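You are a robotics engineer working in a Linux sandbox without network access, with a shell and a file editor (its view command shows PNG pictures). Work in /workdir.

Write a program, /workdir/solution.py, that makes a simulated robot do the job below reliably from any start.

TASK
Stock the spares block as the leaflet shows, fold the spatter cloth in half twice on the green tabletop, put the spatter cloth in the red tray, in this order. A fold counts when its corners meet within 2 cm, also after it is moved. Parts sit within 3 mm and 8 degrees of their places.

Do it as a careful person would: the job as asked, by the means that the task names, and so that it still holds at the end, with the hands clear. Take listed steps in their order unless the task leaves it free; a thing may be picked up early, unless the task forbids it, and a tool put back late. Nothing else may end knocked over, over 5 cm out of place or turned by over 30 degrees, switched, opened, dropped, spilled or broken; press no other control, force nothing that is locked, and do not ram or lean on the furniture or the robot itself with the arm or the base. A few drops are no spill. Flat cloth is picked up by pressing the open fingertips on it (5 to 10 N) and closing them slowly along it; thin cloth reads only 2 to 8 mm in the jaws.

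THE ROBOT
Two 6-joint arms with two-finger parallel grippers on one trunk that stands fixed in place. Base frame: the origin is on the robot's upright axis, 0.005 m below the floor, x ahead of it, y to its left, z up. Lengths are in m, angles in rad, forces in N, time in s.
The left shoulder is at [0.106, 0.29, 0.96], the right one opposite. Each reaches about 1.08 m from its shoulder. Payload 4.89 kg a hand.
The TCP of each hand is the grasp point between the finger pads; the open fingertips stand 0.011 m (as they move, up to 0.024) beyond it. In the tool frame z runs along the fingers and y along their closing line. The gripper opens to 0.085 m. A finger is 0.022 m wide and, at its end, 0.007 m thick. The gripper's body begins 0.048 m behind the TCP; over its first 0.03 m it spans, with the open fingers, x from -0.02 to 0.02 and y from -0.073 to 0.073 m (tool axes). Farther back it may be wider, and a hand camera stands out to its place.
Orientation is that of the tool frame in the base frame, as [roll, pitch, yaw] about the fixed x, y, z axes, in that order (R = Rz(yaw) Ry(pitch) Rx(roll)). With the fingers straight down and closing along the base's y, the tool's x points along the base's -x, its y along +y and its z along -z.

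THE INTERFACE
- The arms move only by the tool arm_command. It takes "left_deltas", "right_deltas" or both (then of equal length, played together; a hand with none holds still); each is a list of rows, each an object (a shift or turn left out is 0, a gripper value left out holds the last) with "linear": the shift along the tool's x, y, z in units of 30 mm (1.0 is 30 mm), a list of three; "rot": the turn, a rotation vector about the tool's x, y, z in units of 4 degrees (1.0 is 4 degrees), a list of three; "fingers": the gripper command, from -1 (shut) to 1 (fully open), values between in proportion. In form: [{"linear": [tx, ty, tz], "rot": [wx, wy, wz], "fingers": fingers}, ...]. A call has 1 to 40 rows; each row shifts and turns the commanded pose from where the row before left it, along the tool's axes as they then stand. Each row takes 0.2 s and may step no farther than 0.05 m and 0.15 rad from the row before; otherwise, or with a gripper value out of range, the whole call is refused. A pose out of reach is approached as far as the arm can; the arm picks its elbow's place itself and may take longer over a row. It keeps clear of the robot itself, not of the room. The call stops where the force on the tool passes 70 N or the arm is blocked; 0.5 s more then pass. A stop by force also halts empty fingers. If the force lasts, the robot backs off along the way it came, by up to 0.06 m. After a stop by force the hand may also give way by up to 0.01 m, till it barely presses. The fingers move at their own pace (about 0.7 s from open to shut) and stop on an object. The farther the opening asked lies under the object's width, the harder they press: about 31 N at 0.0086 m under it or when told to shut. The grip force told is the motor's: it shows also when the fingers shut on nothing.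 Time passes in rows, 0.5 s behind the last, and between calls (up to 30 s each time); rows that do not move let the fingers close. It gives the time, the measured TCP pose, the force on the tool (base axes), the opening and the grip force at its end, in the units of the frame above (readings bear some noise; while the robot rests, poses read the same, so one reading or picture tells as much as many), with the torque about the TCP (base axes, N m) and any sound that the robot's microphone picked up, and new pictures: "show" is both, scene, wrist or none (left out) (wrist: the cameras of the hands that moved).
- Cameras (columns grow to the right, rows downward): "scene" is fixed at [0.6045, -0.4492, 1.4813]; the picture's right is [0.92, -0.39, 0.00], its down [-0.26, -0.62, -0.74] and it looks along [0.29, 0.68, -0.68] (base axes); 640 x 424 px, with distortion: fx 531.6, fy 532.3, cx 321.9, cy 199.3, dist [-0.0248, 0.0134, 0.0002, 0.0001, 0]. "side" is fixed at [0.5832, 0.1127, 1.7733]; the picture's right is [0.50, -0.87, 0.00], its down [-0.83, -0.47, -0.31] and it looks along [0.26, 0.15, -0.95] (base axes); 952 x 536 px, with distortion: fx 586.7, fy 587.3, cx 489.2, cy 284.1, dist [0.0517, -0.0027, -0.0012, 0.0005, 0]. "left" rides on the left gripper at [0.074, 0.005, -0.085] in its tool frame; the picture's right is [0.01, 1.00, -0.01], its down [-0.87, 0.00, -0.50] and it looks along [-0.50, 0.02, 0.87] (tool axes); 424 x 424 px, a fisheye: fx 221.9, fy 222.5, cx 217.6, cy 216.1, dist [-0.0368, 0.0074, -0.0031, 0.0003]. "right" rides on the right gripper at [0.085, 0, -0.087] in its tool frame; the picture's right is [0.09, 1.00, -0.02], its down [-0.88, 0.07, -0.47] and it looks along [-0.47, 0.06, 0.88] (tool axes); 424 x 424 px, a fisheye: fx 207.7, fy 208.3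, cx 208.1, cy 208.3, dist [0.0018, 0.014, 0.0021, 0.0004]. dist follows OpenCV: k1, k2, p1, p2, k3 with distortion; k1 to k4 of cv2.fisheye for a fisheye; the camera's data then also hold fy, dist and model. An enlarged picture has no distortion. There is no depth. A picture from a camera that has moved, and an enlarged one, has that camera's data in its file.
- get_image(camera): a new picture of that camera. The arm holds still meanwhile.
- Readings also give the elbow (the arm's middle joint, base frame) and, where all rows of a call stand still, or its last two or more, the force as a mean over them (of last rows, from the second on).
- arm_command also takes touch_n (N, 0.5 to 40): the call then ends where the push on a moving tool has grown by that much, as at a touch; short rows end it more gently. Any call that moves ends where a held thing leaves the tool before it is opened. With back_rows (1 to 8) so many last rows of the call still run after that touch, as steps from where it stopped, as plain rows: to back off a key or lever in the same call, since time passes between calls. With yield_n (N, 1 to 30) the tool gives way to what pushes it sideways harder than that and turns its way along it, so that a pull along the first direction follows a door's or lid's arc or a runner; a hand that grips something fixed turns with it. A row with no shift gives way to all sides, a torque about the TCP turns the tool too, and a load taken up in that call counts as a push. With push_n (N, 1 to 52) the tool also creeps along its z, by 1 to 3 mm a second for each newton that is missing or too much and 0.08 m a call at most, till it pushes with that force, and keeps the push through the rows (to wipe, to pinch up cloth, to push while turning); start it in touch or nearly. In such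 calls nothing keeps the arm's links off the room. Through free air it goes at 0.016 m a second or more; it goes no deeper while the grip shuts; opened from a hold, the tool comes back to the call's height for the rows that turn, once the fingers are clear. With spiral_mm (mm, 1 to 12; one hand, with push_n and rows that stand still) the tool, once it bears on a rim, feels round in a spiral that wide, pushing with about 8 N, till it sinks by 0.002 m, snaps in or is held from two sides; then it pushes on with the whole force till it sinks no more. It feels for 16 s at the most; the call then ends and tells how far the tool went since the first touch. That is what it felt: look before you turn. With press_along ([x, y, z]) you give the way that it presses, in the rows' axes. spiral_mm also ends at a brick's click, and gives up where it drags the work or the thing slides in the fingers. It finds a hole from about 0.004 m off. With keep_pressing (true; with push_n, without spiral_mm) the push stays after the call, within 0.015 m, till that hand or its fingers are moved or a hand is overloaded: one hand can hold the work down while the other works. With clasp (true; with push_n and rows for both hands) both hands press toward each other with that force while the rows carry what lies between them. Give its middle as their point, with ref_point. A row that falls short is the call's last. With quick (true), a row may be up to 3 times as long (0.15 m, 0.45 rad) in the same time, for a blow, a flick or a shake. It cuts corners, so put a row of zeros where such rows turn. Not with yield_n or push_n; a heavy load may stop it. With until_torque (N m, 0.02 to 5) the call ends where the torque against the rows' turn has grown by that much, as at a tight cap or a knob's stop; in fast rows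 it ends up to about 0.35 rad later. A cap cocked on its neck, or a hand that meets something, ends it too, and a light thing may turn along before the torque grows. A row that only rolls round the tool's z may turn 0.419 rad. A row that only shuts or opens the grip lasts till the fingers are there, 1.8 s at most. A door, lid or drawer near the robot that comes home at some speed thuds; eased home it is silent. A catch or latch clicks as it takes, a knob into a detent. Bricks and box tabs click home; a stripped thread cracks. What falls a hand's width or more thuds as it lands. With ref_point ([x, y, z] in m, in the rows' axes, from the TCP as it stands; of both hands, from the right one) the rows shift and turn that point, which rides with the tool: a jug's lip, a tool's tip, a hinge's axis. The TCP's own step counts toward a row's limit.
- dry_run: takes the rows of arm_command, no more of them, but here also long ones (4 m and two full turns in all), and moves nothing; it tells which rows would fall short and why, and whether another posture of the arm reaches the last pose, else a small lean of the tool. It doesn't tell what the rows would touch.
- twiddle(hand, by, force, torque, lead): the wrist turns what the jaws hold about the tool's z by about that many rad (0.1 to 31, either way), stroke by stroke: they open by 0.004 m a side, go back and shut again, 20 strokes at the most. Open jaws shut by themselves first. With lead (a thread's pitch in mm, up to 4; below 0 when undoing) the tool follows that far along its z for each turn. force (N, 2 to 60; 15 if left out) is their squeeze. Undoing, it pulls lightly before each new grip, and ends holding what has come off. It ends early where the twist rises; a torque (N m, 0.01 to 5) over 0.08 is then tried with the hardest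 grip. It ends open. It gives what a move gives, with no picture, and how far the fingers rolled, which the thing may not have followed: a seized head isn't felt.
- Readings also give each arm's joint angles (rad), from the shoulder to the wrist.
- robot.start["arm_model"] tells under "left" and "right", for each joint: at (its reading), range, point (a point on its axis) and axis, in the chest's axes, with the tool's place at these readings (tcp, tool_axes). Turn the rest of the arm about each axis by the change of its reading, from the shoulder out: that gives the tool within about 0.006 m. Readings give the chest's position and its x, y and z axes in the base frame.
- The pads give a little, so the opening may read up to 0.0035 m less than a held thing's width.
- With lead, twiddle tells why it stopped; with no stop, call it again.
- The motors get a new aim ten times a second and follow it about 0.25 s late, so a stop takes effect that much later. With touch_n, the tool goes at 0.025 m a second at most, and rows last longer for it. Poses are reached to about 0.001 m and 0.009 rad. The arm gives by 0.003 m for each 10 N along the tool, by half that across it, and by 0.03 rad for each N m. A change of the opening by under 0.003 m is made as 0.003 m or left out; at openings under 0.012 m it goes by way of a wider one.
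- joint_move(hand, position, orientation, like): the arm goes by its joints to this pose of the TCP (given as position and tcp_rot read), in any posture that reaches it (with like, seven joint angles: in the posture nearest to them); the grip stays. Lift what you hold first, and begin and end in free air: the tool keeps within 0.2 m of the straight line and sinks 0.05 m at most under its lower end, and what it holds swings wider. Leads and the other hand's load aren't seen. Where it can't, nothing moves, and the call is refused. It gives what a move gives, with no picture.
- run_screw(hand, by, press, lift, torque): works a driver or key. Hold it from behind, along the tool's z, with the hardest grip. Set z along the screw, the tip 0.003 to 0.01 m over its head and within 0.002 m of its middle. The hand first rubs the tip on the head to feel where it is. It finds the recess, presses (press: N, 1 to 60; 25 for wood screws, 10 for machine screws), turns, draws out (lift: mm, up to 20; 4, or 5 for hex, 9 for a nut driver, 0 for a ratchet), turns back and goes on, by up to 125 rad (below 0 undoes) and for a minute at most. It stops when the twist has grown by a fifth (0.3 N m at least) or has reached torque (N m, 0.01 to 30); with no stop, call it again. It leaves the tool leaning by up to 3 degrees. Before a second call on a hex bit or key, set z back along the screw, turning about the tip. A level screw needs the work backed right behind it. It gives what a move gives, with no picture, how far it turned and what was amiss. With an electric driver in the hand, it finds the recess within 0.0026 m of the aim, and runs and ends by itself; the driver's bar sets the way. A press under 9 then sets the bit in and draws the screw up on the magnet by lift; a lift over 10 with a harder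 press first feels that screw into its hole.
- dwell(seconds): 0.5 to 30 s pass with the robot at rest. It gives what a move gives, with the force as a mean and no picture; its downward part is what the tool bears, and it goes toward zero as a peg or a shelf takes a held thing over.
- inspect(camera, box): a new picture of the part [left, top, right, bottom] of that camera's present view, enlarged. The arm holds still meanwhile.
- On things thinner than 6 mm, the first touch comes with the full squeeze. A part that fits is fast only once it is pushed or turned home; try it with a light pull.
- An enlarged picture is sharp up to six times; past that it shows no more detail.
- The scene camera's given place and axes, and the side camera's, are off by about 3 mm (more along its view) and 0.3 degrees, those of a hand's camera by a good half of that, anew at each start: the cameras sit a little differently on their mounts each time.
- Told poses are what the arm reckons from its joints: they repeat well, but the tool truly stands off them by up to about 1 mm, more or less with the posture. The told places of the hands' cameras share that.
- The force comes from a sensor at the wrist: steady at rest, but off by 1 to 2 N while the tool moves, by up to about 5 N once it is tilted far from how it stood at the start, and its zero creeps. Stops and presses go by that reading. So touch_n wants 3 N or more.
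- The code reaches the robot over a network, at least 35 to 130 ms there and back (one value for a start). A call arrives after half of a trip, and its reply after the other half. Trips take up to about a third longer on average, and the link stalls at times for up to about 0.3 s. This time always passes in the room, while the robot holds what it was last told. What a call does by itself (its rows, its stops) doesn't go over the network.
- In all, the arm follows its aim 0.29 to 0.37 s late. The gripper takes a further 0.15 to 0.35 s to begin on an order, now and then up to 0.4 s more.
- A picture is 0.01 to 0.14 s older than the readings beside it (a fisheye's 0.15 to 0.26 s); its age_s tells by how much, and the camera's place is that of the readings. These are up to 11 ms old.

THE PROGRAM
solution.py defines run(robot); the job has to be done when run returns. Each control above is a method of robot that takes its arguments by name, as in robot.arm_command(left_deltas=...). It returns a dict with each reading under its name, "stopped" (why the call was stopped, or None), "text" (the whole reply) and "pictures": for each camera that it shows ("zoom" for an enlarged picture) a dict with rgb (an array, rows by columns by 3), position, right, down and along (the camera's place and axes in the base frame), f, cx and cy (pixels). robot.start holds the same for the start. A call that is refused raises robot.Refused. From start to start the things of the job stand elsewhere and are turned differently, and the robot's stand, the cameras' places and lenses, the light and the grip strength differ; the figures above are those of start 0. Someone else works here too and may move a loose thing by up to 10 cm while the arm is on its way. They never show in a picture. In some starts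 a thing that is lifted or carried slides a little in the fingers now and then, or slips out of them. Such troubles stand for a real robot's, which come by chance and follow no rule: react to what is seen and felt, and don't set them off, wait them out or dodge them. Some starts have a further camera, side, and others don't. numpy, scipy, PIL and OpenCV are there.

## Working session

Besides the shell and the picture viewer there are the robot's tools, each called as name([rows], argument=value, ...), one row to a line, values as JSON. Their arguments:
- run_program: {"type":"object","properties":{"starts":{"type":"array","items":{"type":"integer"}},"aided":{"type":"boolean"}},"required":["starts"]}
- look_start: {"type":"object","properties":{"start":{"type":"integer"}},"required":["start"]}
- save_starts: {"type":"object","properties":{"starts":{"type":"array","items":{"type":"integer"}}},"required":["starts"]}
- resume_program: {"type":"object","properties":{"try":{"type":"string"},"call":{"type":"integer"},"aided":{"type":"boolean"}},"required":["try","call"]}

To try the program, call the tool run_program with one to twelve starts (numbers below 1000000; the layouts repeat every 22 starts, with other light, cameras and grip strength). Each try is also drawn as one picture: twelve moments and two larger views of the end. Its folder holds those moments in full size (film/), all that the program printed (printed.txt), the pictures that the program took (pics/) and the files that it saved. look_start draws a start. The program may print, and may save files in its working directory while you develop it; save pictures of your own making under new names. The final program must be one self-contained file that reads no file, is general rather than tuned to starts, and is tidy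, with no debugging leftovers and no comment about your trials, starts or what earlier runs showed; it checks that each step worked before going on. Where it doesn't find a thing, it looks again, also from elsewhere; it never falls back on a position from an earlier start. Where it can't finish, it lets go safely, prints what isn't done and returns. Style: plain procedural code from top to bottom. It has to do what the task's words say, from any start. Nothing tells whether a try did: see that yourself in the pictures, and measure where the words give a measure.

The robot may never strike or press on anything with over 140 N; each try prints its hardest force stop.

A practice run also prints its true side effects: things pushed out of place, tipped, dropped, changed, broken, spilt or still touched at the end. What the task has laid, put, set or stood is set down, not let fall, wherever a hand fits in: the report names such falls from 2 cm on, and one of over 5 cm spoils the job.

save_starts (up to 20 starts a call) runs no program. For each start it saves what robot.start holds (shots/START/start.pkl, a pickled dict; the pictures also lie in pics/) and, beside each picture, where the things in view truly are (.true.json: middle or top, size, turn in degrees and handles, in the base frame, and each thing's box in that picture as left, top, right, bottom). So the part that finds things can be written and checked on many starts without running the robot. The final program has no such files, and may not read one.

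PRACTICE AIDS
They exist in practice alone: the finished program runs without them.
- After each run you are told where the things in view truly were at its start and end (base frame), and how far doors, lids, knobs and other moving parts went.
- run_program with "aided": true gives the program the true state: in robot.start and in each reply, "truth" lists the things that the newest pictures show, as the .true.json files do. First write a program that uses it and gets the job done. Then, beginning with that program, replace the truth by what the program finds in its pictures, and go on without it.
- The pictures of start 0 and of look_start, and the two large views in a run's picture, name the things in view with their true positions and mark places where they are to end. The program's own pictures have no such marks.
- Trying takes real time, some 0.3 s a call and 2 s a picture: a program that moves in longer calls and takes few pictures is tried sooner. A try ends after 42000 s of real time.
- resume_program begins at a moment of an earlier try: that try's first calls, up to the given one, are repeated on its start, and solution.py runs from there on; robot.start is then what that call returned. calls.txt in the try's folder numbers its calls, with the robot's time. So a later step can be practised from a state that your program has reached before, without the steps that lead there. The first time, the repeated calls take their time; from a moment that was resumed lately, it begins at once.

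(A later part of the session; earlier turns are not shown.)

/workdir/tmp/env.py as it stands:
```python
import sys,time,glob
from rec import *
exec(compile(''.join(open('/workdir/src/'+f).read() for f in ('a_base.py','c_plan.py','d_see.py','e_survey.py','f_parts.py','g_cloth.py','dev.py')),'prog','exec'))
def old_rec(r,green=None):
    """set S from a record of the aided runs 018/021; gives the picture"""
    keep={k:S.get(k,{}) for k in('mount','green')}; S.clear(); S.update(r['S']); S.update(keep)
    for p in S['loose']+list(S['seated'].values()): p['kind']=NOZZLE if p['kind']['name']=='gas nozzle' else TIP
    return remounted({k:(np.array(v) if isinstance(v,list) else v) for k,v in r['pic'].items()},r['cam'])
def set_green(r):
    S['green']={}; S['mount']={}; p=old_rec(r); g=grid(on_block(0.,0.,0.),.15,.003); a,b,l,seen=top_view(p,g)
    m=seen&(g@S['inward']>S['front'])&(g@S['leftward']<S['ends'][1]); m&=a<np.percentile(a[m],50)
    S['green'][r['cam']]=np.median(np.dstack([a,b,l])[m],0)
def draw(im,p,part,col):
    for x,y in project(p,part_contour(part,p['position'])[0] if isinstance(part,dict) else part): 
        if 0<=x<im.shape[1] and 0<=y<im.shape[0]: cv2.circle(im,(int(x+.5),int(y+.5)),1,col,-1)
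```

run_program(starts=[153,154,163,130,146,164], aided=true)

```text
start 153: the program ran to its end; ended at 545 s after 259 calls; force stops 0; side effects: none; picture: runs/064_start153/film.png
truly, at the start (base frame, m): spares block middle [0.836, -0.181, 0.755], turned -157.0 degrees; gas nozzle middle [0.841, -0.101, 0.757], turned -178.0 degrees; contact tip middle [0.743, -0.232, 0.738], turned 34.0 degrees; gas nozzle middle [0.699, -0.195, 0.757], turned -89.0 degrees; contact tip middle [0.687, -0.25, 0.738], turned 32.0 degrees; gas nozzle middle [0.903, -0.068, 0.757], turned -58.0 degrees; contact tip middle [0.808, -0.277, 0.738], turned 31.0 degrees; gas nozzle middle [0.992, -0.159, 0.757], turned -89.0 degrees; contact tip middle [0.748, -0.311, 0.738], turned 66.0 degrees; spatter cloth middle [0.721, -0.525, 0.733], its own corners [[0.735, -0.324, 0.733], [0.52, -0.501, 0.734], [0.719, -0.717, 0.733], [0.905, -0.558, 0.733]], 98% lying open; green tabletop top [0.462, -0.828, 0.732], turned -140.0 degrees; red tray top [0.963, -0.398, 0.736], turned -129.0 degrees; blue work t-shirt middle [0.321, -0.707, 0.754], its own corners (two of the hem, then the upper outer ends) [[0.521, -0.637, 0.733], [0.364, -0.668, 0.733], [0.369, -0.817, 0.744], [0.467, -0.684, 0.748]], the middle of its top edge [0.207, -0.822, 0.773], 23% lying open
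truly, at the end (base frame, m): spares block middle [0.836, -0.181, 0.755], turned -157.0 degrees; gas nozzle middle [0.826, -0.207, 0.78], turned -98.0 degrees; contact tip middle [0.848, -0.154, 0.765], turned 18.0 degrees; gas nozzle middle [0.901, -0.176, 0.78], turned -73.0 degrees; contact tip middle [0.772, -0.186, 0.765], turned 15.0 degrees; gas nozzle middle [0.788, -0.223, 0.78], turned -52.0 degrees; contact tip middle [0.885, -0.138, 0.765], turned 0.0 degrees; gas nozzle middle [0.864, -0.192, 0.78], turned -119.0 degrees; contact tip middle [0.81, -0.17, 0.765], turned 12.0 degrees; spatter cloth middle [0.95, -0.394, 0.739], its own corners [[0.866, -0.418, 0.741], [0.862, -0.416, 0.739], [0.868, -0.415, 0.737], [0.868, -0.411, 0.742]], 26% lying open; green tabletop top [0.462, -0.828, 0.732], turned -140.0 degrees; red tray top [0.963, -0.398, 0.736], turned -129.0 degrees

start 154: the program ran to its end; ended at 525 s after 258 calls; force stops 0; side effects: none; picture: runs/064_start154/film.png
truly, at the start (base frame, m): spares block middle [0.783, 0.428, 0.768], turned -89.0 degrees; gas nozzle middle [0.697, 0.427, 0.77], turned 29.0 degrees; contact tip middle [0.712, 0.316, 0.751], turned 72.0 degrees; gas nozzle middle [0.663, 0.437, 0.77], turned 27.0 degrees; contact tip middle [0.703, 0.269, 0.751], turned 111.0 degrees; gas nozzle middle [0.666, 0.379, 0.77], turned 136.0 degrees; contact tip middle [0.897, 0.223, 0.751], turned 66.0 degrees; gas nozzle middle [0.701, 0.361, 0.77], turned 2.0 degrees; contact tip middle [0.778, 0.238, 0.751], turned 54.0 degrees; spatter cloth middle [0.795, 0.078, 0.746], its own corners [[0.662, 0.23, 0.746], [0.636, -0.047, 0.747], [0.929, -0.059, 0.746], [0.948, 0.185, 0.746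]], 96% lying open; green tabletop top [0.943, -0.329, 0.745], turned -93.0 degrees; red tray top [0.978, 0.371, 0.749], turned -94.0 degrees; black paint tin middle [0.504, 0.686, 0.805], turned 22.0 degrees; water bottle middle [0.869, 0.695, 0.881], turned -29.0 degrees; flanged bronze bush middle [0.641, 0.8, 0.757], turned 42.0 degrees
truly, at the end (base frame, m): spares block middle [0.783, 0.428, 0.768], turned -89.0 degrees; gas nozzle middle [0.802, 0.49, 0.794], turned -46.0 degrees; contact tip middle [0.764, 0.365, 0.779], turned 78.0 degrees; gas nozzle middle [0.802, 0.449, 0.794], turned 103.0 degrees; contact tip middle [0.762, 0.448, 0.779], turned 149.0 degrees; gas nozzle middle [0.804, 0.407, 0.794], turned 157.0 degrees; contact tip middle [0.762, 0.407, 0.779], turned 76.0 degrees; gas nozzle middle [0.804, 0.367, 0.794], turned 2.0 degrees; contact tip middle [0.761, 0.489, 0.779], turned 156.0 degrees; spatter cloth middle [0.968, 0.359, 0.754], its own corners [[0.896, 0.307, 0.763], [0.91, 0.298, 0.758], [0.912, 0.3, 0.76], [0.9, 0.303, 0.752]], 26% lying open; green tabletop top [0.943, -0.329, 0.745], turned -93.0 degrees; red tray top [0.978, 0.371, 0.749], turned -94.0 degrees; black paint tin middle [0.504, 0.686, 0.805], turned 22.0 degrees

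start 163: the program ran to its end; ended at 603 s after 297 calls; force stops 0; side effects: none; picture: runs/064_start163/film.png
truly, at the start (base frame, m): spares block middle [0.899, -0.182, 0.76], turned -134.0 degrees; gas nozzle middle [0.821, -0.11, 0.762], turned 23.0 degrees; contact tip middle [0.731, -0.196, 0.742], turned 43.0 degrees; gas nozzle middle [0.85, -0.063, 0.762], turned -108.0 degrees; contact tip middle [0.717, -0.257, 0.742], turned 46.0 degrees; gas nozzle middle [0.677, -0.228, 0.762], turned -113.0 degrees; contact tip middle [0.806, -0.259, 0.742], turned 46.0 degrees; gas nozzle middle [0.779, -0.188, 0.762], turned -153.0 degrees; contact tip middle [0.77, -0.327, 0.742], turned 48.0 degrees; spatter cloth middle [0.677, -0.47, 0.737], its own corners [[0.688, -0.268, 0.737], [0.475, -0.448, 0.738], [0.677, -0.661, 0.737], [0.861, -0.5, 0.737]], 97% lying open; green tabletop top [0.492, -0.818, 0.736], turned -137.0 degrees; red tray top [0.955, -0.365, 0.74], turned -136.0 degrees; blue work t-shirt middle [0.346, -0.704, 0.758], its own corners (two of the hem, then the upper outer ends) [[0.541, -0.624, 0.737], [0.386, -0.663, 0.737], [0.399, -0.811, 0.748], [0.49, -0.674, 0.752]], the middle of its top edge [0.236, -0.824, 0.777], 23% lying open
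truly, at the end (base frame, m): spares block middle [0.899, -0.182, 0.76], turned -134.0 degrees; gas nozzle middle [0.929, -0.182, 0.787], turned 7.0 degrees; contact tip middle [0.869, -0.183, 0.771], turned 31.0 degrees; gas nozzle middle [0.9, -0.212, 0.787], turned -104.0 degrees; contact tip middle [0.84, -0.213, 0.771], turned 30.0 degrees; gas nozzle middle [0.87, -0.243, 0.787], turned -98.0 degrees; contact tip middle [0.929, -0.122, 0.771], turned 28.0 degrees; gas nozzle middle [0.96, -0.151, 0.787], turned -142.0 degrees; contact tip middle [0.899, -0.152, 0.771], turned 47.0 degrees; spatter cloth middle [0.942, -0.365, 0.745], its own corners [[0.853, -0.363, 0.744], [0.852, -0.374, 0.747], [0.857, -0.373, 0.744], [0.857, -0.36, 0.748]], 26% lying open; green tabletop top [0.492, -0.818, 0.736], turned -137.0 degrees; red tray top [0.955, -0.365, 0.74], turned -136.0 degrees

start 130: the program ran to its end; ended at 555 s after 259 calls; force stops 0; side effects: none; picture: runs/064_start130/film.png
truly, at the start (base frame, m): spares block middle [0.898, -0.146, 0.767], turned -116.0 degrees; gas nozzle middle [0.838, -0.044, 0.769], turned -120.0 degrees; contact tip middle [0.76, -0.191, 0.75], turned 43.0 degrees; gas nozzle middle [0.816, -0.138, 0.769], turned -116.0 degrees; contact tip middle [0.744, -0.296, 0.75], turned 49.0 degrees; gas nozzle middle [0.736, -0.144, 0.769], turned 33.0 degrees; contact tip middle [0.82, -0.242, 0.75], turned 49.0 degrees; gas nozzle middle [0.999, -0.095, 0.769], turned 75.0 degrees; contact tip middle [0.743, -0.239, 0.75], turned 36.0 degrees; spatter cloth middle [0.676, -0.446, 0.746], its own corners [[0.66, -0.245, 0.746], [0.473, -0.451, 0.747], [0.701, -0.636, 0.746], [0.863, -0.451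, 0.746]], 96% lying open; green tabletop top [0.538, -0.833, 0.745], turned -132.0 degrees; red tray top [1.004, -0.313, 0.749], turned -156.0 degrees; blue work t-shirt middle [0.382, -0.733, 0.767], its own corners (two of the hem, then the upper outer ends) [[0.57, -0.636, 0.746], [0.419, -0.688, 0.746], [0.445, -0.835, 0.757], [0.523, -0.69, 0.761]], the middle of its top edge [0.284, -0.862, 0.786], 23% lying open; water bottle middle [0.847, 0.201, 0.881], turned 61.0 degrees
truly, at the end (base frame, m): spares block middle [0.898, -0.146, 0.767], turned -116.0 degrees; gas nozzle middle [0.907, -0.172, 0.791], turned -76.0 degrees; contact tip middle [0.889, -0.12, 0.777], turned 90.0 degrees; gas nozzle middle [0.924, -0.137, 0.791], turned -54.0 degrees; contact tip middle [0.854, -0.19, 0.777], turned 104.0 degrees; gas nozzle middle [0.89, -0.207, 0.791], turned 66.0 degrees; contact tip middle [0.906, -0.085, 0.777], turned 45.0 degrees; gas nozzle middle [0.941, -0.103, 0.791], turned 97.0 degrees; contact tip middle [0.872, -0.155, 0.777], turned 90.0 degrees; spatter cloth middle [0.997, -0.305, 0.755], its own corners [[0.915, -0.276, 0.753], [0.909, -0.285, 0.754], [0.913, -0.281, 0.751], [0.917, -0.274, 0.757]], 26% lying open; green tabletop top [0.538, -0.833, 0.745], turned -132.0 degrees; red tray top [1.004, -0.313, 0.749], turned -156.0 degrees

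start 146: the program ran to its end; ended at 569 s after 278 calls; force stops 0; side effects: none; picture: runs/064_start146/film.png
truly, at the start (base frame, m): spares block middle [0.893, -0.156, 0.762], turned -139.0 degrees; gas nozzle middle [0.739, -0.136, 0.764], turned -36.0 degrees; contact tip middle [0.726, -0.172, 0.744], turned 64.0 degrees; gas nozzle middle [0.777, -0.189, 0.764], turned 74.0 degrees; contact tip middle [0.719, -0.219, 0.744], turned 38.0 degrees; gas nozzle middle [0.835, -0.089, 0.764], turned -65.0 degrees; contact tip middle [0.83, -0.257, 0.744], turned 44.0 degrees; gas nozzle middle [0.781, -0.094, 0.764], turned -75.0 degrees; contact tip middle [0.818, -0.347, 0.744], turned 37.0 degrees; spatter cloth middle [0.717, -0.443, 0.74], its own corners [[0.705, -0.242, 0.739], [0.515, -0.444, 0.74], [0.74, -0.633, 0.739], [0.904, -0.449, 0.739]], 94% lying open; green tabletop top [0.538, -0.827, 0.738], turned -132.0 degrees; red tray top [1.006, -0.31, 0.742], turned -130.0 degrees; blue work t-shirt middle [0.382, -0.726, 0.761], its own corners (two of the hem, then the upper outer ends) [[0.57, -0.63, 0.739], [0.419, -0.682, 0.739], [0.445, -0.829, 0.75], [0.523, -0.684, 0.754]], the middle of its top edge [0.284, -0.856, 0.779], 23% lying open
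truly, at the end (base frame, m): spares block middle [0.893, -0.156, 0.762], turned -139.0 degrees; gas nozzle middle [0.86, -0.214, 0.788], turned -51.0 degrees; contact tip middle [0.832, -0.181, 0.773], turned 30.0 degrees; gas nozzle middle [0.956, -0.13, 0.788], turned 59.0 degrees; contact tip middle [0.864, -0.154, 0.773], turned 31.0 degrees; gas nozzle middle [0.923, -0.158, 0.788], turned -49.0 degrees; contact tip middle [0.927, -0.099, 0.773], turned 45.0 degrees; gas nozzle middle [0.892, -0.185, 0.788], turned -59.0 degrees; contact tip middle [0.895, -0.126, 0.773], turned 30.0 degrees; spatter cloth middle [0.994, -0.308, 0.747], its own corners [[0.906, -0.312, 0.747], [0.903, -0.322, 0.749], [0.908, -0.323, 0.747], [0.909, -0.308, 0.75]], 26% lying open; green tabletop top [0.538, -0.827, 0.738], turned -132.0 degrees; red tray top [1.006, -0.31, 0.742], turned -130.0 degrees

start 164: the program ran to its end; ended at 548 s after 275 calls; force stops 0; side effects: none; picture: runs/064_start164/film.png
truly, at the start (base frame, m): spares block middle [0.885, -0.13, 0.767], turned -139.0 degrees; gas nozzle middle [0.881, 0.008, 0.77], turned 124.0 degrees; contact tip middle [0.753, -0.137, 0.748], turned 15.0 degrees; gas nozzle middle [0.565, -0.315, 0.77], turned 177.0 degrees; contact tip middle [0.716, -0.224, 0.748], turned 39.0 degrees; gas nozzle middle [0.823, -0.041, 0.77], turned -112.0 degrees; contact tip middle [0.78, -0.208, 0.748], turned 41.0 degrees; gas nozzle middle [0.917, -0.012, 0.77], turned -35.0 degrees; contact tip middle [0.801, -0.307, 0.748], turned 32.0 degrees; spatter cloth middle [0.709, -0.42, 0.743], its own corners [[0.697, -0.218, 0.743], [0.506, -0.422, 0.744], [0.731, -0.61, 0.743], [0.895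, -0.429, 0.743]], 96% lying open; green tabletop top [0.524, -0.8, 0.742], turned -134.0 degrees; red tray top [0.998, -0.279, 0.746], turned -147.0 degrees; blue work t-shirt middle [0.372, -0.693, 0.764], its own corners (two of the hem, then the upper outer ends) [[0.563, -0.604, 0.743], [0.41, -0.65, 0.743], [0.43, -0.798, 0.754], [0.514, -0.656, 0.758]], the middle of its top edge [0.269, -0.819, 0.783], 23% lying open; short steel tube middle [0.86, 0.217, 0.802], turned -86.0 degrees
truly, at the end (base frame, m): spares block middle [0.885, -0.13, 0.767], turned -139.0 degrees; gas nozzle middle [0.882, -0.162, 0.795], turned 142.0 degrees; contact tip middle [0.854, -0.128, 0.779], turned -31.0 degrees; gas nozzle middle [0.848, -0.192, 0.795], turned -169.0 degrees; contact tip middle [0.819, -0.157, 0.779], turned 29.0 degrees; gas nozzle middle [0.917, -0.134, 0.795], turned -82.0 degrees; contact tip middle [0.921, -0.069, 0.779], turned 46.0 degrees; gas nozzle middle [0.951, -0.104, 0.795], turned -19.0 degrees; contact tip middle [0.887, -0.099, 0.779], turned 30.0 degrees; spatter cloth middle [0.99, -0.27, 0.753], its own corners [[0.905, -0.264, 0.752], [0.897, -0.266, 0.752], [0.902, -0.262, 0.75], [0.912, -0.258, 0.755]], 26% lying open; green tabletop top [0.524, -0.8, 0.742], turned -134.0 degrees; red tray top [0.998, -0.279, 0.746], turned -147.0 degrees
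```

```bash
cd /workdir/tmp; python r14.py ../runs/064_* ; python s4.py ../runs/064_*;  python s2.py ../runs/064_*; SK=2 MX=5 C=6 Z=.62 R=.16 python r4.py ../runs/064_*
```

```text
064_start130 r F1 -7,-2 -1,-6 | 9/8 | F2 -5,-5 max 12 | 13 | 14 open 0.26 
064_start146 r F1 -10,-1 -7,-5 | 12/10 | F2 -8,-4 max 13 | 15 | 15 open 0.26 
064_start153 r F1 -9,-8 -6,-6 | 12/8 | F2 2,4 max 9 | 8 | 8 open 0.26 
064_start154 l F1 0,7 -5,2 | 8/6 | F2 -12,11 max 23 | 22 | 18 open 0.26 
064_start163 r F1 -8,0 -3,-5 | 9/7 | F2 -7,-9 max 13 | 15 | 15 open 0.26 
      STOP 42 ['move_together', 'move', 'go', 'g'] stopped in row 4 (right hand): the held thing left the tool; the 
      42 69 seat_part (right,gS[821, -110, 736]s0.73,1) -> False
      184 347 update_block ({},(0.0040,0.0040,0.0400,0.0000),0.3300) -> False
      185 347 update_block ({},(0.0040,0.0040,0.0400,0.0000),0.3300) -> False
      186 347 update_block ({},(0.0040,0.0040,0.0400,0.0000),0.3300) -> False
      186 347 overlook (right,0) -> False
064_start164 r F1 -2,5 -1,-6 | 8/7 | F2 -5,3 max 13 | 13 | 17 open 0.26 
      STOP 43 ['move_together', 'move', 'go', 'g'] stopped in row 4 (right hand): the held thing left the tool; the 
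      43 68 seat_part (right,gS[823, -41, 741]s0.69,1) -> False
130 r b16 t-0.80/0.23 rel seen: Tf   0,  3 Bf  -7,  2 moved   6, -3 tip -24,-21 held Tn  15, 20 z9 END Tn  -8,  5 Bn -10,  5
146 r b20 t-0.79/0.23 rel seen: Tf   1,  2 Bf  -4, -5 moved   4, -2 tip -29,-22 held Tn  18, 20 z12 END Tn  -9,  2 Bn -13, -1
153 r b16 t-0.78/0.32 rel seen: Tf   1,  2 Bf  -4, -3 moved   2,  1 tip -22,-23 held Tn  15, 22 z10 END Tn   2, -5 Bn  -4, -8
154 l b17 t-0.64/-0.57 rel seen: Tf   2, -3 Bf  -9,  0 moved   5, -3 tip -25,-23 held Tn  13, 22 z10 END Tn -17, 15 Bn -18, 11
163 r b17 t-0.78/0.23 rel seen: Tf   0,  2 Bf  -5, -1 moved   5, -2 tip -24,-22 held Tn  16, 21 z11 END Tn  -9, 10 Bn -11,  6
164 r b20 t-0.78/0.17 rel seen: Tf   1,  3 Bf  -4,  1 moved   2, -1 tip -28,-22 held Tn  20, 16 z16 END Tn  -5, -4 Bn -11, -4
064_start130 b18 |l t0.95 z11 cz21 bot 49 cr  -8  -8 tip 14 end-tip -21 E  -7, -2 |r t0.95 z11 cz23 bot 38 cr  -5  -4 tip 20 end-tip -22 E  -1,  6
064_start146 b19 |l t0.94 z11 cz25 bot 52 cr  -9  -8 tip 16 end-tip -26 E -10, -1 |r t0.95 z11 cz23 bot 40 cr  -6  -5 tip 20 end-tip -27 E  -7,  5
064_start153 b14 |l t0.94 z12 cz21 bot 38 cr  -6  -6 tip 16 end-tip -26 E  -9, -8 |r t0.95 z11 cz20 bot 42 cr  -5  -5 tip 15 end-tip -21 E  -6,  6
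064_start154 b15 |l t0.94 z12 cz19 bot 39 cr  -9  -9 tip 13 end-tip -13 E   0,  7 |r t0.95 z11 cz20 bot 27 cr  -6  -6 tip 16 end-tip -21 E  -5, -2
064_start163 b16 |l t0.94 z11 cz22 bot 55 cr  -7  -7 tip 13 end-tip -22 E  -8,  0 |r t0.95 z11 cz20 bot 44 cr  -5  -5 tip 18 end-tip -21 E  -3,  5
064_start164 b18 |l t0.94 z11 cz22 bot 48 cr  -8  -6 tip 17 end-tip -19 E  -2,  5 |r t0.95 z10 cz23 bot 38 cr  -6  -5 tip 21 end-tip -23 E  -1,  6
```

View /workdir/tmp/m.png

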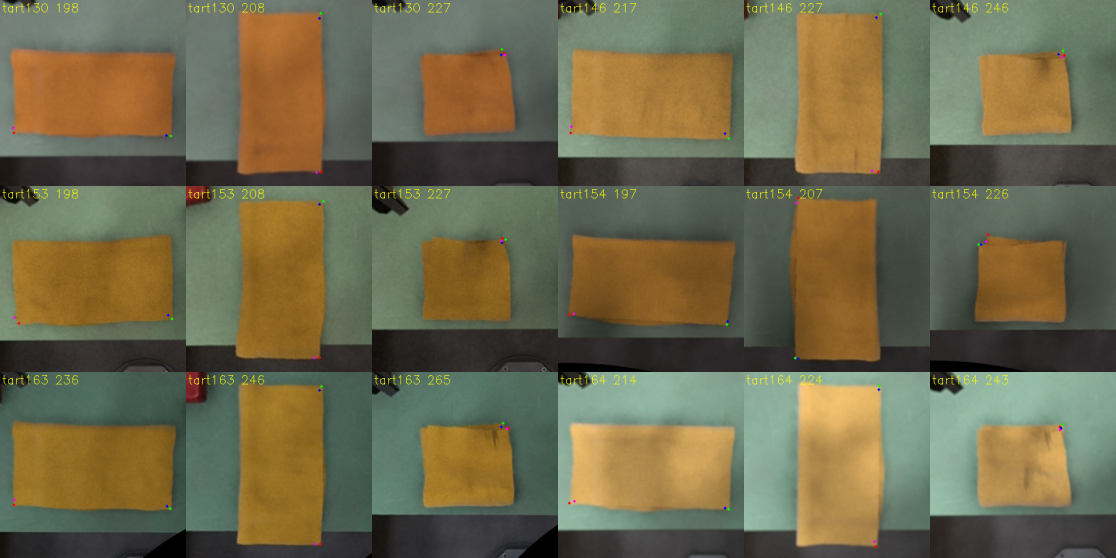

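```bash
cd /workdir && cat src/g_cloth.py
```

```text
# ---------------------------------------------------------------- looking at the cloth

# An edge of the cloth is (middle, direction away from the robot, length).
OUTWARD = {"left": 1, "right": -1}


def see_cloth(hand):
    """Look at the cloth from above; notes what is round it and gives its shape."""
    for height in (0.16 + np.ptp(S["cloth"] @ S["inward"]) / 2, 0.34, 0.38, 0.34):
        centre = at_height(rectangle(S["cloth"]).mean(0), S["top"])
        spot = on_table(np.clip(depth_behind_edge(centre) + 0.05, 0.14, 0.42), centre @ S["leftward"])
        go_high({hand: view_pose(hand, spot, height)})
        picture = look(hand)
        points = cloth_points(picture, centre, 0.5)
        if points is not None:
            shape = cloth_shape(points - edge_error(picture, hull(points)) * S["inward"], S["inward"])
            S["cloth"], S["clutter"] = shape["outline"], clutter(picture, centre)
            if np.linalg.norm(shape["centre"] - centre) < 0.05:
                return shape
    raise RuntimeError("the cloth was not found")


def expect_cloth(edge, length):
    middle, inward, width = edge
    S["cloth"] = np.array([middle + u * length * inward + v * width / 2 * cross(UP, inward)
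                           for u, v in ((0, -1), (1, -1), (1, 1), (0, 1))])


def within(points, outline, margin):
    return points is not None and all(depth_in(outline, point) > -margin for point in hull(points))


def folds_in(shape):
    """How often the cloth is folded in half, by its size against its size when flat; None if it lies otherwise."""
    sides = np.sort([shape["length"], shape["width"]]) / S["flat"]
    for folds, expected in enumerate(((1, 1), (0.5, 1), (0.5, 0.5))):
        if shape["fill"] > 0.88 and np.abs(sides - expected).max() < 0.1:
            return folds
    return None


def seen_corner(hand, edge, facing):
    """The corner on a hand's side of an edge of the cloth that faces in a direction, as that hand sees it."""
    outward = OUTWARD[hand] * S["leftward"]
    expected = edge[0] + edge[2] / 2 * outward
    points = cloth_points(look(hand), expected, 0.09, 0.001)
    corner = expected if points is None else cloth_corner(points, outward, facing)
    return corner if np.linalg.norm(corner - expected) < 0.07 else expected


# ---------------------------------------------------------------- sliding and clamping the cloth

# The cloth is slid over the table's edge and clamped there, one finger under it and one on it.
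# A hold gives for each hand how far to the left of an edge's middle it clamps, and how far it is swung round.
FLAT_OVERHANG, STRIP_OVERHANG, CORNER_OVERHANG = 0.021, 0.029, 0.031
FLAT_INSET, STRIP_INSET = 0.03, 0.024
EDGE_GAP, CLAMP_TILT, CLAMP_OPENING, SWUNG_APART = 0.003, 1.0, 0.062, 0.35
# The lower fingertip's way round the overhang to the table's face, as (ahead, height, lean, opening).
WAY_IN = [(-0.04, 0.14, 0.6, CLAMP_OPENING), (-0.044, 0.02, CLAMP_TILT, CLAMP_OPENING),
          (-0.038, -0.025, CLAMP_TILT, CLAMP_OPENING), (-0.012, -0.031, CLAMP_TILT, CLAMP_OPENING),
          (0, -0.022, CLAMP_TILT, CLAMP_OPENING)]


def holding_cloth(hands):
    return all(0.001 < S["width"][hand] < 0.012 for hand in hands)


def leaning(hand, pose_at, wanted):
    """Of the poses that a function gives for a lean, one in reach and clear of things, nearest to the wanted lean."""
    poses = [pose_at(wanted + change) for change in sorted(np.linspace(-0.4, 1.2, 33), key=abs)]
    balls = obstacles(on_block(0.0, 0.0, 0.0))
    return max(poses, key=lambda pose: min(clearance(pose, 0.022, balls), 0.002) if reaches(hand, *pose, 0.03) else -1)


def lower_fingertip(R, opening):
    return R @ [0, -math.copysign(opening / 2, R[2, 1]), fingertip(opening)]


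def clamp_pose(hand, hold, edge, ahead, height, tilt, opening=0.0):
    """A hand's pose with its lower fingertip so far ahead of an edge and above it, and its camera outward."""
    (middle, inward, _), (aside, swing) = edge, hold[hand]
    left, way = cross(UP, inward), turn(UP, swing) @ inward
    tip = middle + aside * left + ahead * inward + height * UP
    clamping = tool_frame(lean(way, CLAMP_TILT), OUTWARD[hand] * lean(way, CLAMP_TILT + math.pi / 2))

    def pose_at(tilt):
        R = turn(left, CLAMP_TILT - tilt) @ clamping
        return tip - lower_fingertip(R, opening), R
    return leaning(hand, pose_at, tilt) if tilt < CLAMP_TILT else pose_at(tilt)


def at_corners(width, inset):
    return {hand: OUTWARD[hand] * (width / 2 - inset) for hand in HANDS}


def best_hold(asides, side):
    """The least swung hold that the arms can take at a place along the table's edge, or None.

    Two hands that clamp close together are swung apart.
    """
    rim, both = (on_table(0, side), S["inward"], 0), len(asides) > 1
    apart = SWUNG_APART * (both and asides["left"] < 0.09)
    for swing in (0, -0.15, -0.3, -0.45, -0.6) if both else (0,):
        hold = {hand: (aside, swing - OUTWARD[hand] * apart) for hand, aside in asides.items()}
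        if all(reaches(hand, *clamp_pose(hand, hold, rim, *point)) for hand in hold
               for point in WAY_IN[1:] + [(-0.015, 0, CLAMP_TILT), (-0.02, 0.13, CLAMP_TILT)]):
            return hold
    return None


def best_side(asides, wanted, length, width):
    """The place along the table's edge where a cloth of this size lies clear of other things and is easy to clamp."""
    others = S["clutter"][depth_behind_edge(S["clutter"]) < length] @ S["leftward"]

    def cost(side):
        holds = [best_hold(asides, side + error) for error in (-0.01, 0.01)]
        swing = max(-swing for hold in holds for _, swing in hold.values()) if all(holds) else 100
        gap = np.abs(others - side).min(initial=1) - width / 2
        return 8 * max(0.025 - gap, 0) + abs(side - wanted) + 0.5 * swing
    return min(wanted + np.arange(-0.2, 0.201, 0.01), key=cost)


def angle_to_inward(direction):
    return math.atan2(-direction @ S["leftward"], direction @ S["inward"])


def slide_cloth(presses, closing, opening, pivot, goals):
    """Press the fingers of each hand on a point of the cloth and lead a pivot through goals (point, angle turned).

    Gives whether the cloth still lay where it was seen.
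    """
    def route(hand, closing):
        poses = []
        for goal, angle in [(pivot, 0)] + goals:
            point, span = goal + turn(UP, angle) @ (presses[hand] - pivot), turn(UP, angle) @ closing
            away = cross(span, UP) * np.sign(cross(span, UP) @ (point - S["arm"][hand]["shoulder"]))
            poses.append(leaning(hand, lambda tilt: tip_pose(point, tool_frame(lean(away, tilt), span), opening), 0))
        return poses

    def winding(hand, poses):
        rolls = [posture(hand, *pose)[1] for pose in poses]
        return np.abs(rolls).max() + 10 * (abs(rolls[-1] - rolls[0] + goals[-1][1]) > 2)

    routes = {hand: min(route(hand, closing), route(hand, -closing), key=lambda poses: winding(hand, poses)) for hand in presses}
    go_high({hand: raised(poses[0], 0.14) for hand, poses in routes.items()})
    move_together({hand: [raised(poses[0], 0.04)] for hand, poses in routes.items()}, opening=opening)
    if not all(arrived(hand, raised(poses[0], 0.04)) and within(cloth_points(look(hand), presses[hand], 0.1), S["cloth"], 0.03)
               for hand, poses in routes.items()):
        return False
    move_together({hand: [raised(poses[0], 0.012)] for hand, poses in routes.items()}, step=0.015)
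    move_together({hand: [raised(poses[0], 0.001)] for hand, poses in routes.items()}, step=0.0015, touch_n=3)
    send({hand: [S["aim"][hand]] * 7 for hand in routes}, push_n=5)
    move_together({hand: [raised(pose, (S["aim"][hand][0] - poses[0][0])[2]) for pose in poses[1:]]
                   for hand, poses in routes.items()}, step=0.006, swing=0.07, push_n=5)
    move_together({hand: [raised(S["aim"][hand], 0.04)] for hand in routes}, step=0.02)
    S["cloth"] = goals[-1][0] + (S["cloth"] - pivot) @ turn(UP, goals[-1][1]).T
    S["open"] = turn(UP, goals[-1][1]) @ S["open"]
    return True


def shape_as_expected(hand):
    """The cloth's shape if it lies where it was slid to, else None."""
    expected = S["cloth"]
    shape = see_cloth(hand)
    return shape if within(shape["outline"], expected, 0.03) and depth_behind_edge(shape["outline"]).min() < -0.005 else None


def turn_to_edge(hand, shape, along, overhang, asides):
    """Turn the folded cloth so that a direction in it points away from the robot and its near end overhangs the table.

    Gives its shape there, or None.
    """
    centre, length, angle = shape["centre"], np.ptp(shape["outline"] @ along), angle_to_inward(along)
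    side = best_side(asides, centre @ S["leftward"], length, 0.2)
    goals = [(on_table(length / 2 + 0.01, side), angle)] * (abs(angle) > 0.3)
    goals.append((on_table(((centre - shape["outline"]) @ along).max() - overhang, side), angle))
    return shape_as_expected(hand) if slide_cloth({hand: centre}, along, FULL_OPENING, centre, goals) else None


def carry_cloth(hold, edge, path, **options):
    """Lead the hands along a path of (ahead, height, lean) from an edge; whether they still hold the cloth."""
    reply = move_together({hand: [clamp_pose(hand, hold, edge, *point) for point in path] for hand in hold}, **options)
    return not reply["stopped"] and holding_cloth(hold)


def work_fingers(hold, edge, path):
    """Move the hands and their fingers together through a path of (ahead, height, lean, opening), a row each."""
    send({hand: [clamp_pose(hand, hold, edge, *point) for point in path] for hand in hold}, [point[3] for point in path])


def feel_edge(shape):
    """Note the table's front edge as a fingertip of each hand feels it in front of the flat cloth."""
    asides, felt = at_corners(shape["width"], FLAT_INSET), {}
    side = best_side(asides, shape["centre"] @ S["leftward"], 0.06, shape["width"])
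    hold, rim = best_hold(asides, side), (on_table(0, side), S["inward"], 0)
    require(hold, "the table's edge is out of reach")
    go_high({hand: clamp_pose(hand, hold, rim, *WAY_IN[0]) for hand in hold})
    carry_cloth(hold, rim, [(-0.018, height, CLAMP_TILT, 0.04) for height in (0.03, -0.012)], opening=0.04)
    for hand in hold:
        touched = move(hand, [clamp_pose(hand, hold, rim, 0.014, -0.012, CLAMP_TILT, 0.04)], step=0.0012, touch_n=4)["stopped"]
        p, R = S["pose"][hand]
        felt[hand] = p + lower_fingertip(R, 0.04) + 0.011 * abs(R[:, 0] @ S["inward"]) * S["inward"]
        move(hand, [clamp_pose(hand, hold, rim, -0.018, height, CLAMP_TILT, 0.04) for height in (-0.012, 0.03)])
        require(touched, "the table's edge could not be felt")
    S["leftward"] = unit(at_height(felt["left"] - felt["right"], 0))
    S["inward"] = cross(S["leftward"], UP)
    S["front"] = felt["left"] @ S["inward"]


def clamp_overhang(asides, middle):
    """Clamp the cloth beside a point that overhangs the table; gives the hold and the depth of the bite, or None."""
    hold = best_hold(asides, middle @ S["leftward"])
    if not hold:
        return None
    gap = EDGE_GAP + max(0.011 * abs(math.sin(swing)) for _, swing in hold.values())
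    rim = (on_table(-gap, middle @ S["leftward"]), S["inward"], 0)
    go_high({hand: clamp_pose(hand, hold, rim, *WAY_IN[0]) for hand in hold})
    carry_cloth(hold, rim, WAY_IN[1:-1], opening=CLAMP_OPENING)
    carry_cloth(hold, rim, WAY_IN[-1:], step=0.003, touch_n=4)
    if all(arrived(hand, clamp_pose(hand, hold, rim, *WAY_IN[-1])) for hand in hold):
        work_fingers(hold, rim, np.linspace(WAY_IN[-1], (0, -0.008, CLAMP_TILT, 0.016), 12))
        work_fingers(hold, rim, [(0, 0.002, CLAMP_TILT, 0)] * 9)
        if holding_cloth(hold):
            return hold, (rim[0] - middle) @ S["inward"]
        work_fingers(hold, rim, [(0, -0.008, CLAMP_TILT, 0.02)] * 4)
    carry_cloth(hold, rim, [(-0.04, -0.008, CLAMP_TILT, 0.02), WAY_IN[1]])
    return None


def lay_edge(hold, edge, bite, tilt, level):
    """Lower the held edge onto an edge, the fingers leaning toward the cloth, and draw them off it."""
    way = math.copysign(1, tilt)
    path = [(way * (bite + ahead), level + height, share * tilt)
            for ahead, height, share in ((0.038, 0.05, 0.7), (0.014, 0.022, 1), (0.007, 0.006, 1))]
    carry_cloth(hold, edge, path, step=0.012)
    work_fingers(hold, edge, [(*path[-1], opening) for opening in (0.014, 0.018, 0.022, 0.022)])
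    carry_cloth(hold, edge, [(-0.008 * way, level + height, tilt, 0.022) for height in (bite + 0.006, 0.09)], step=0.01)


# ---------------------------------------------------------------- folding the cloth and putting it away

def fold_first(hand, shape):
    """Hang the cloth from its near corners, lay its lower half down away from the robot and bring the corners back."""
    middle, inward, width = near_edge(shape)
    left, asides = cross(UP, inward), at_corners(width, FLAT_INSET)
    presses = {hand: middle + 0.042 * inward + 0.95 * aside * left for hand, aside in asides.items()}
    side = best_side(asides, middle @ S["leftward"], shape["length"] - FLAT_OVERHANG, width)
    shape = (slide_cloth(presses, left, 0.03, middle, [(on_table(-FLAT_OVERHANG, side), angle_to_inward(inward))])
             and shape_as_expected(hand))
    clamped = shape and clamp_overhang(asides, near_edge(shape)[0])
    if not clamped:
        return
    hold, bite = clamped
    hang, laid = shape["length"] - bite, (on_table(0.03, side), S["inward"], width)
    if (carry_cloth(hold, laid, [(-0.03, 0.04, CLAMP_TILT), (0.05, 0.16, 0.5), (0.05, hang + 0.015, 0.1),
                                 (0, hang + 0.015, 0)], step=0.02)
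            and carry_cloth(hold, laid, [(0, hang - 0.005, 0), (0.035, hang - 0.045, 0), (0.15, 0.115, 0.1),
                                         (0.09, 0.1, 0.3)], step=0.012)):
        laid = edge_between(*(seen_corner(name, laid, -S["inward"]) for name in HANDS))
    # The upper edge is gathered to the lower one's width and set off by what the layers shift in the second fold.
    asides = at_corners(np.clip(laid[2] + 0.005, width - 0.018, width), FLAT_INSET)
    offset = 0.003 * OUTWARD[hand] - 0.001
    hold = {name: (asides[name] + offset, swing) for name, (_, swing) in hold.items()}
    lay_edge(hold, laid, bite - 0.004, 0.95, 0.005)
    expect_cloth(laid, shape["length"] / 2)
    S["open"] = -laid[1]


def far_end(hand, expected, held, outward):
    """The strip's far end as a hand sees it, square to the way from the held corner to the far one on that side."""
    corner = seen_corner(hand, expected, S["inward"])
    way = unit(corner - held)
    return corner - outward * cross(UP, way), way, expected[2]


def fold_second(hand, shape):
    """Turn the strip end on, draw it toward the robot by its near corners and turn these over onto the far ones."""
    along = shape["ahead"] if shape["length"] > shape["width"] else cross(UP, shape["ahead"])
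    along = along * OUTWARD[hand] * np.sign(cross(UP, along) @ S["open"])
    shape = turn_to_edge(hand, shape, along, STRIP_OVERHANG, at_corners(S["flat"] / 2, STRIP_INSET))
    near = shape and near_edge(shape)
    clamped = near and clamp_overhang(at_corners(near[2], STRIP_INSET), near[0])
    if not clamped:
        return
    (hold, bite), half, side = clamped, shape["length"] / 2, near[0] @ S["leftward"]
    far = (on_table(half, side), S["inward"], near[2])
    arc = [((bite - half) * math.cos(angle), (half - bite) * math.sin(angle), 0.6 - 0.6 * angle)
           for angle in np.linspace(0.2, 1.1, 5)]
    carry_cloth(hold, (on_table(0.028, side), S["inward"], 0), arc, step=0.012)
    outward = OUTWARD[hand] * (near[2] / 2 - 0.001)
    far = far_end(hand, far, on_table(0, side + outward), outward)
    crease, radius = (far[0] - half * far[1], far[1], 0), half - bite - 0.014
    arcs = {name: [(radius * math.sin(angle) * (1 if name == hand else 0.87), radius * math.cos(angle), -0.3 - 0.25 * angle)
                   for angle in (0.2, 0.6, 1.0)] for name in HANDS}
    move_together({name: [clamp_pose(name, hold, crease, *point) for point in arcs[name]] for name in HANDS}, step=0.012)

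    # From here the stiff folded side sinks by itself; held any longer, it would drag the lower half along.
    other = HANDS[hand == "left"]
    helper, (ahead, height, tilt) = {other: hold.pop(other)}, arcs[other][-1]
    work_fingers(helper, crease, [(ahead + 0.008 * k, height + 0.008 * k, tilt, 0.014) for k in (0, 0, *range(7))])
    carry_cloth(helper, (crease[0] - 1.5 * outward * S["leftward"], S["inward"], 0), [(0.06, 0.2, 0, 0.014)])
    far = far_end(hand, far, on_table(0, side + outward), outward)
    lay_edge(hold, far, bite, -0.75, 0.008)
    expect_cloth(far, -half)
    S["open"] = S["inward"] + OUTWARD[hand] * S["leftward"]


def diagonal(shape, direction):
    """The direction of the cloth's diagonal that is nearest to a given one."""
    return max((unit(corner - at_height(shape["centre"], corner[2])) for corner in rectangle(shape["outline"])),
               key=lambda way: way @ direction)


def see_tray(hand, hold, height):
    """Carry the cloth to where the hand's camera sees all of the tray past it, and note the tray's place."""
    for aside in (0.12, 0.16, 0.08):
        middle = at_height(S["tray"].mean(0), S["top"])
        way = unit(at_height(middle - S["arm"][hand]["shoulder"], 0))
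        if not carry_cloth(hold, (middle - OUTWARD[hand] * aside * cross(UP, way), way, 0), [(-0.14, height, 0.2)], step=0.02):
            return False
        area, corners = find_tray(look(hand), middle, 0.35)
        if area:
            S["tray"] = corners
            if area > 0.025:
                return True
    return False


def place_in_tray(hand, hold, length, bite):
    """The held corner's place and the cloth's direction, along that diagonal of the tray which suits the hand best."""
    middle = at_height(S["tray"].mean(0), S["top"] + TRAY_FLOOR)

    def cost(laid):
        first, last = (clamp_pose(hand, hold, laid, *point) for point in ((length - 0.02, length, 0.2), (bite, 0.01, 0.45)))
        return (10 * (not (reaches(hand, *first) and reaches(hand, *last))) + first[1][2, 2]
                + abs(posture(hand, *last)[1] - posture(hand, *S["aim"][hand])[1])
                - 100 * min(clearance(last, 0.022, obstacles(last[0])), 0.02))
    return min(((middle - length / 2 * way, way, 0) for way in map(unit, S["tray"] - S["tray"].mean(0))), key=cost)


def carry_to_tray(hand, shape):
    """Hang the folded cloth from its open corner, set the opposite one into the tray's far corner and lay it down."""
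    shape = turn_to_edge(hand, shape, diagonal(shape, -S["open"]), CORNER_OVERHANG, {hand: 0})
    if not shape:
        return
    along = diagonal(shape, S["inward"])
    extent = (shape["outline"] - shape["centre"]) @ along
    corner, length = shape["centre"] + extent.min() * along, np.ptp(extent)
    clamped = clamp_overhang({hand: 0}, corner)
    if not clamped:
        return
    hold, bite = clamped
    hang, laid = length - bite, (on_table(0.02, corner @ S["leftward"]), S["inward"], 0)
    if (carry_cloth(hold, laid, [(-0.02, 0.04, CLAMP_TILT), (0.05, hang, 0.5), (0.05, hang + 0.1, 0.2)], step=0.02)
            and see_tray(hand, hold, hang + 0.1)):
        laid = place_in_tray(hand, hold, length, bite)
    carry_cloth(hold, laid, [(length - 0.02, hang + height, 0.2) for height in (0.1, 0.02)], step=0.02)
    carry_cloth(hold, laid, [(length - 0.025, hang - 0.005, 0.25), (length - 0.07, hang - 0.045, 0.3)], step=0.012)
    lay_edge(hold, laid, bite - 0.005, 0.45, 0.002)
    S["cloth"] = laid[0] + (S["cloth"] - corner) @ turn(UP, -angle_to_inward(laid[1])).T
    S["open"] = -laid[1]


def fold_and_stow(hand):
    """Look at the cloth and do what is due, till it lies in the tray folded twice."""
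    shape = see_cloth(hand)
    S["flat"], S["open"] = (shape["length"] + shape["width"]) / 2, -S["inward"]
    feel_edge(shape)
    for _ in range(14):
        shape = see_cloth(hand)
        centre, folds = shape["centre"], folds_in(shape)
        if depth_behind_edge(shape["outline"]).min() < -0.012:
            slide_cloth({hand: centre}, S["leftward"], FULL_OPENING, centre, [(centre + 0.05 * S["inward"], 0)])
            continue
        require(folds is not None, "the cloth lies in a heap")
        if folds == 2 and within(shape["outline"], S["tray"], 0.006):
            return
        require(depth_in(S["tray"], centre) < -0.03, "the cloth lies on the tray's rim")
        (fold_first, fold_second, carry_to_tray)[folds](hand, shape)
    raise RuntimeError("the cloth could not be taken hold of")
```

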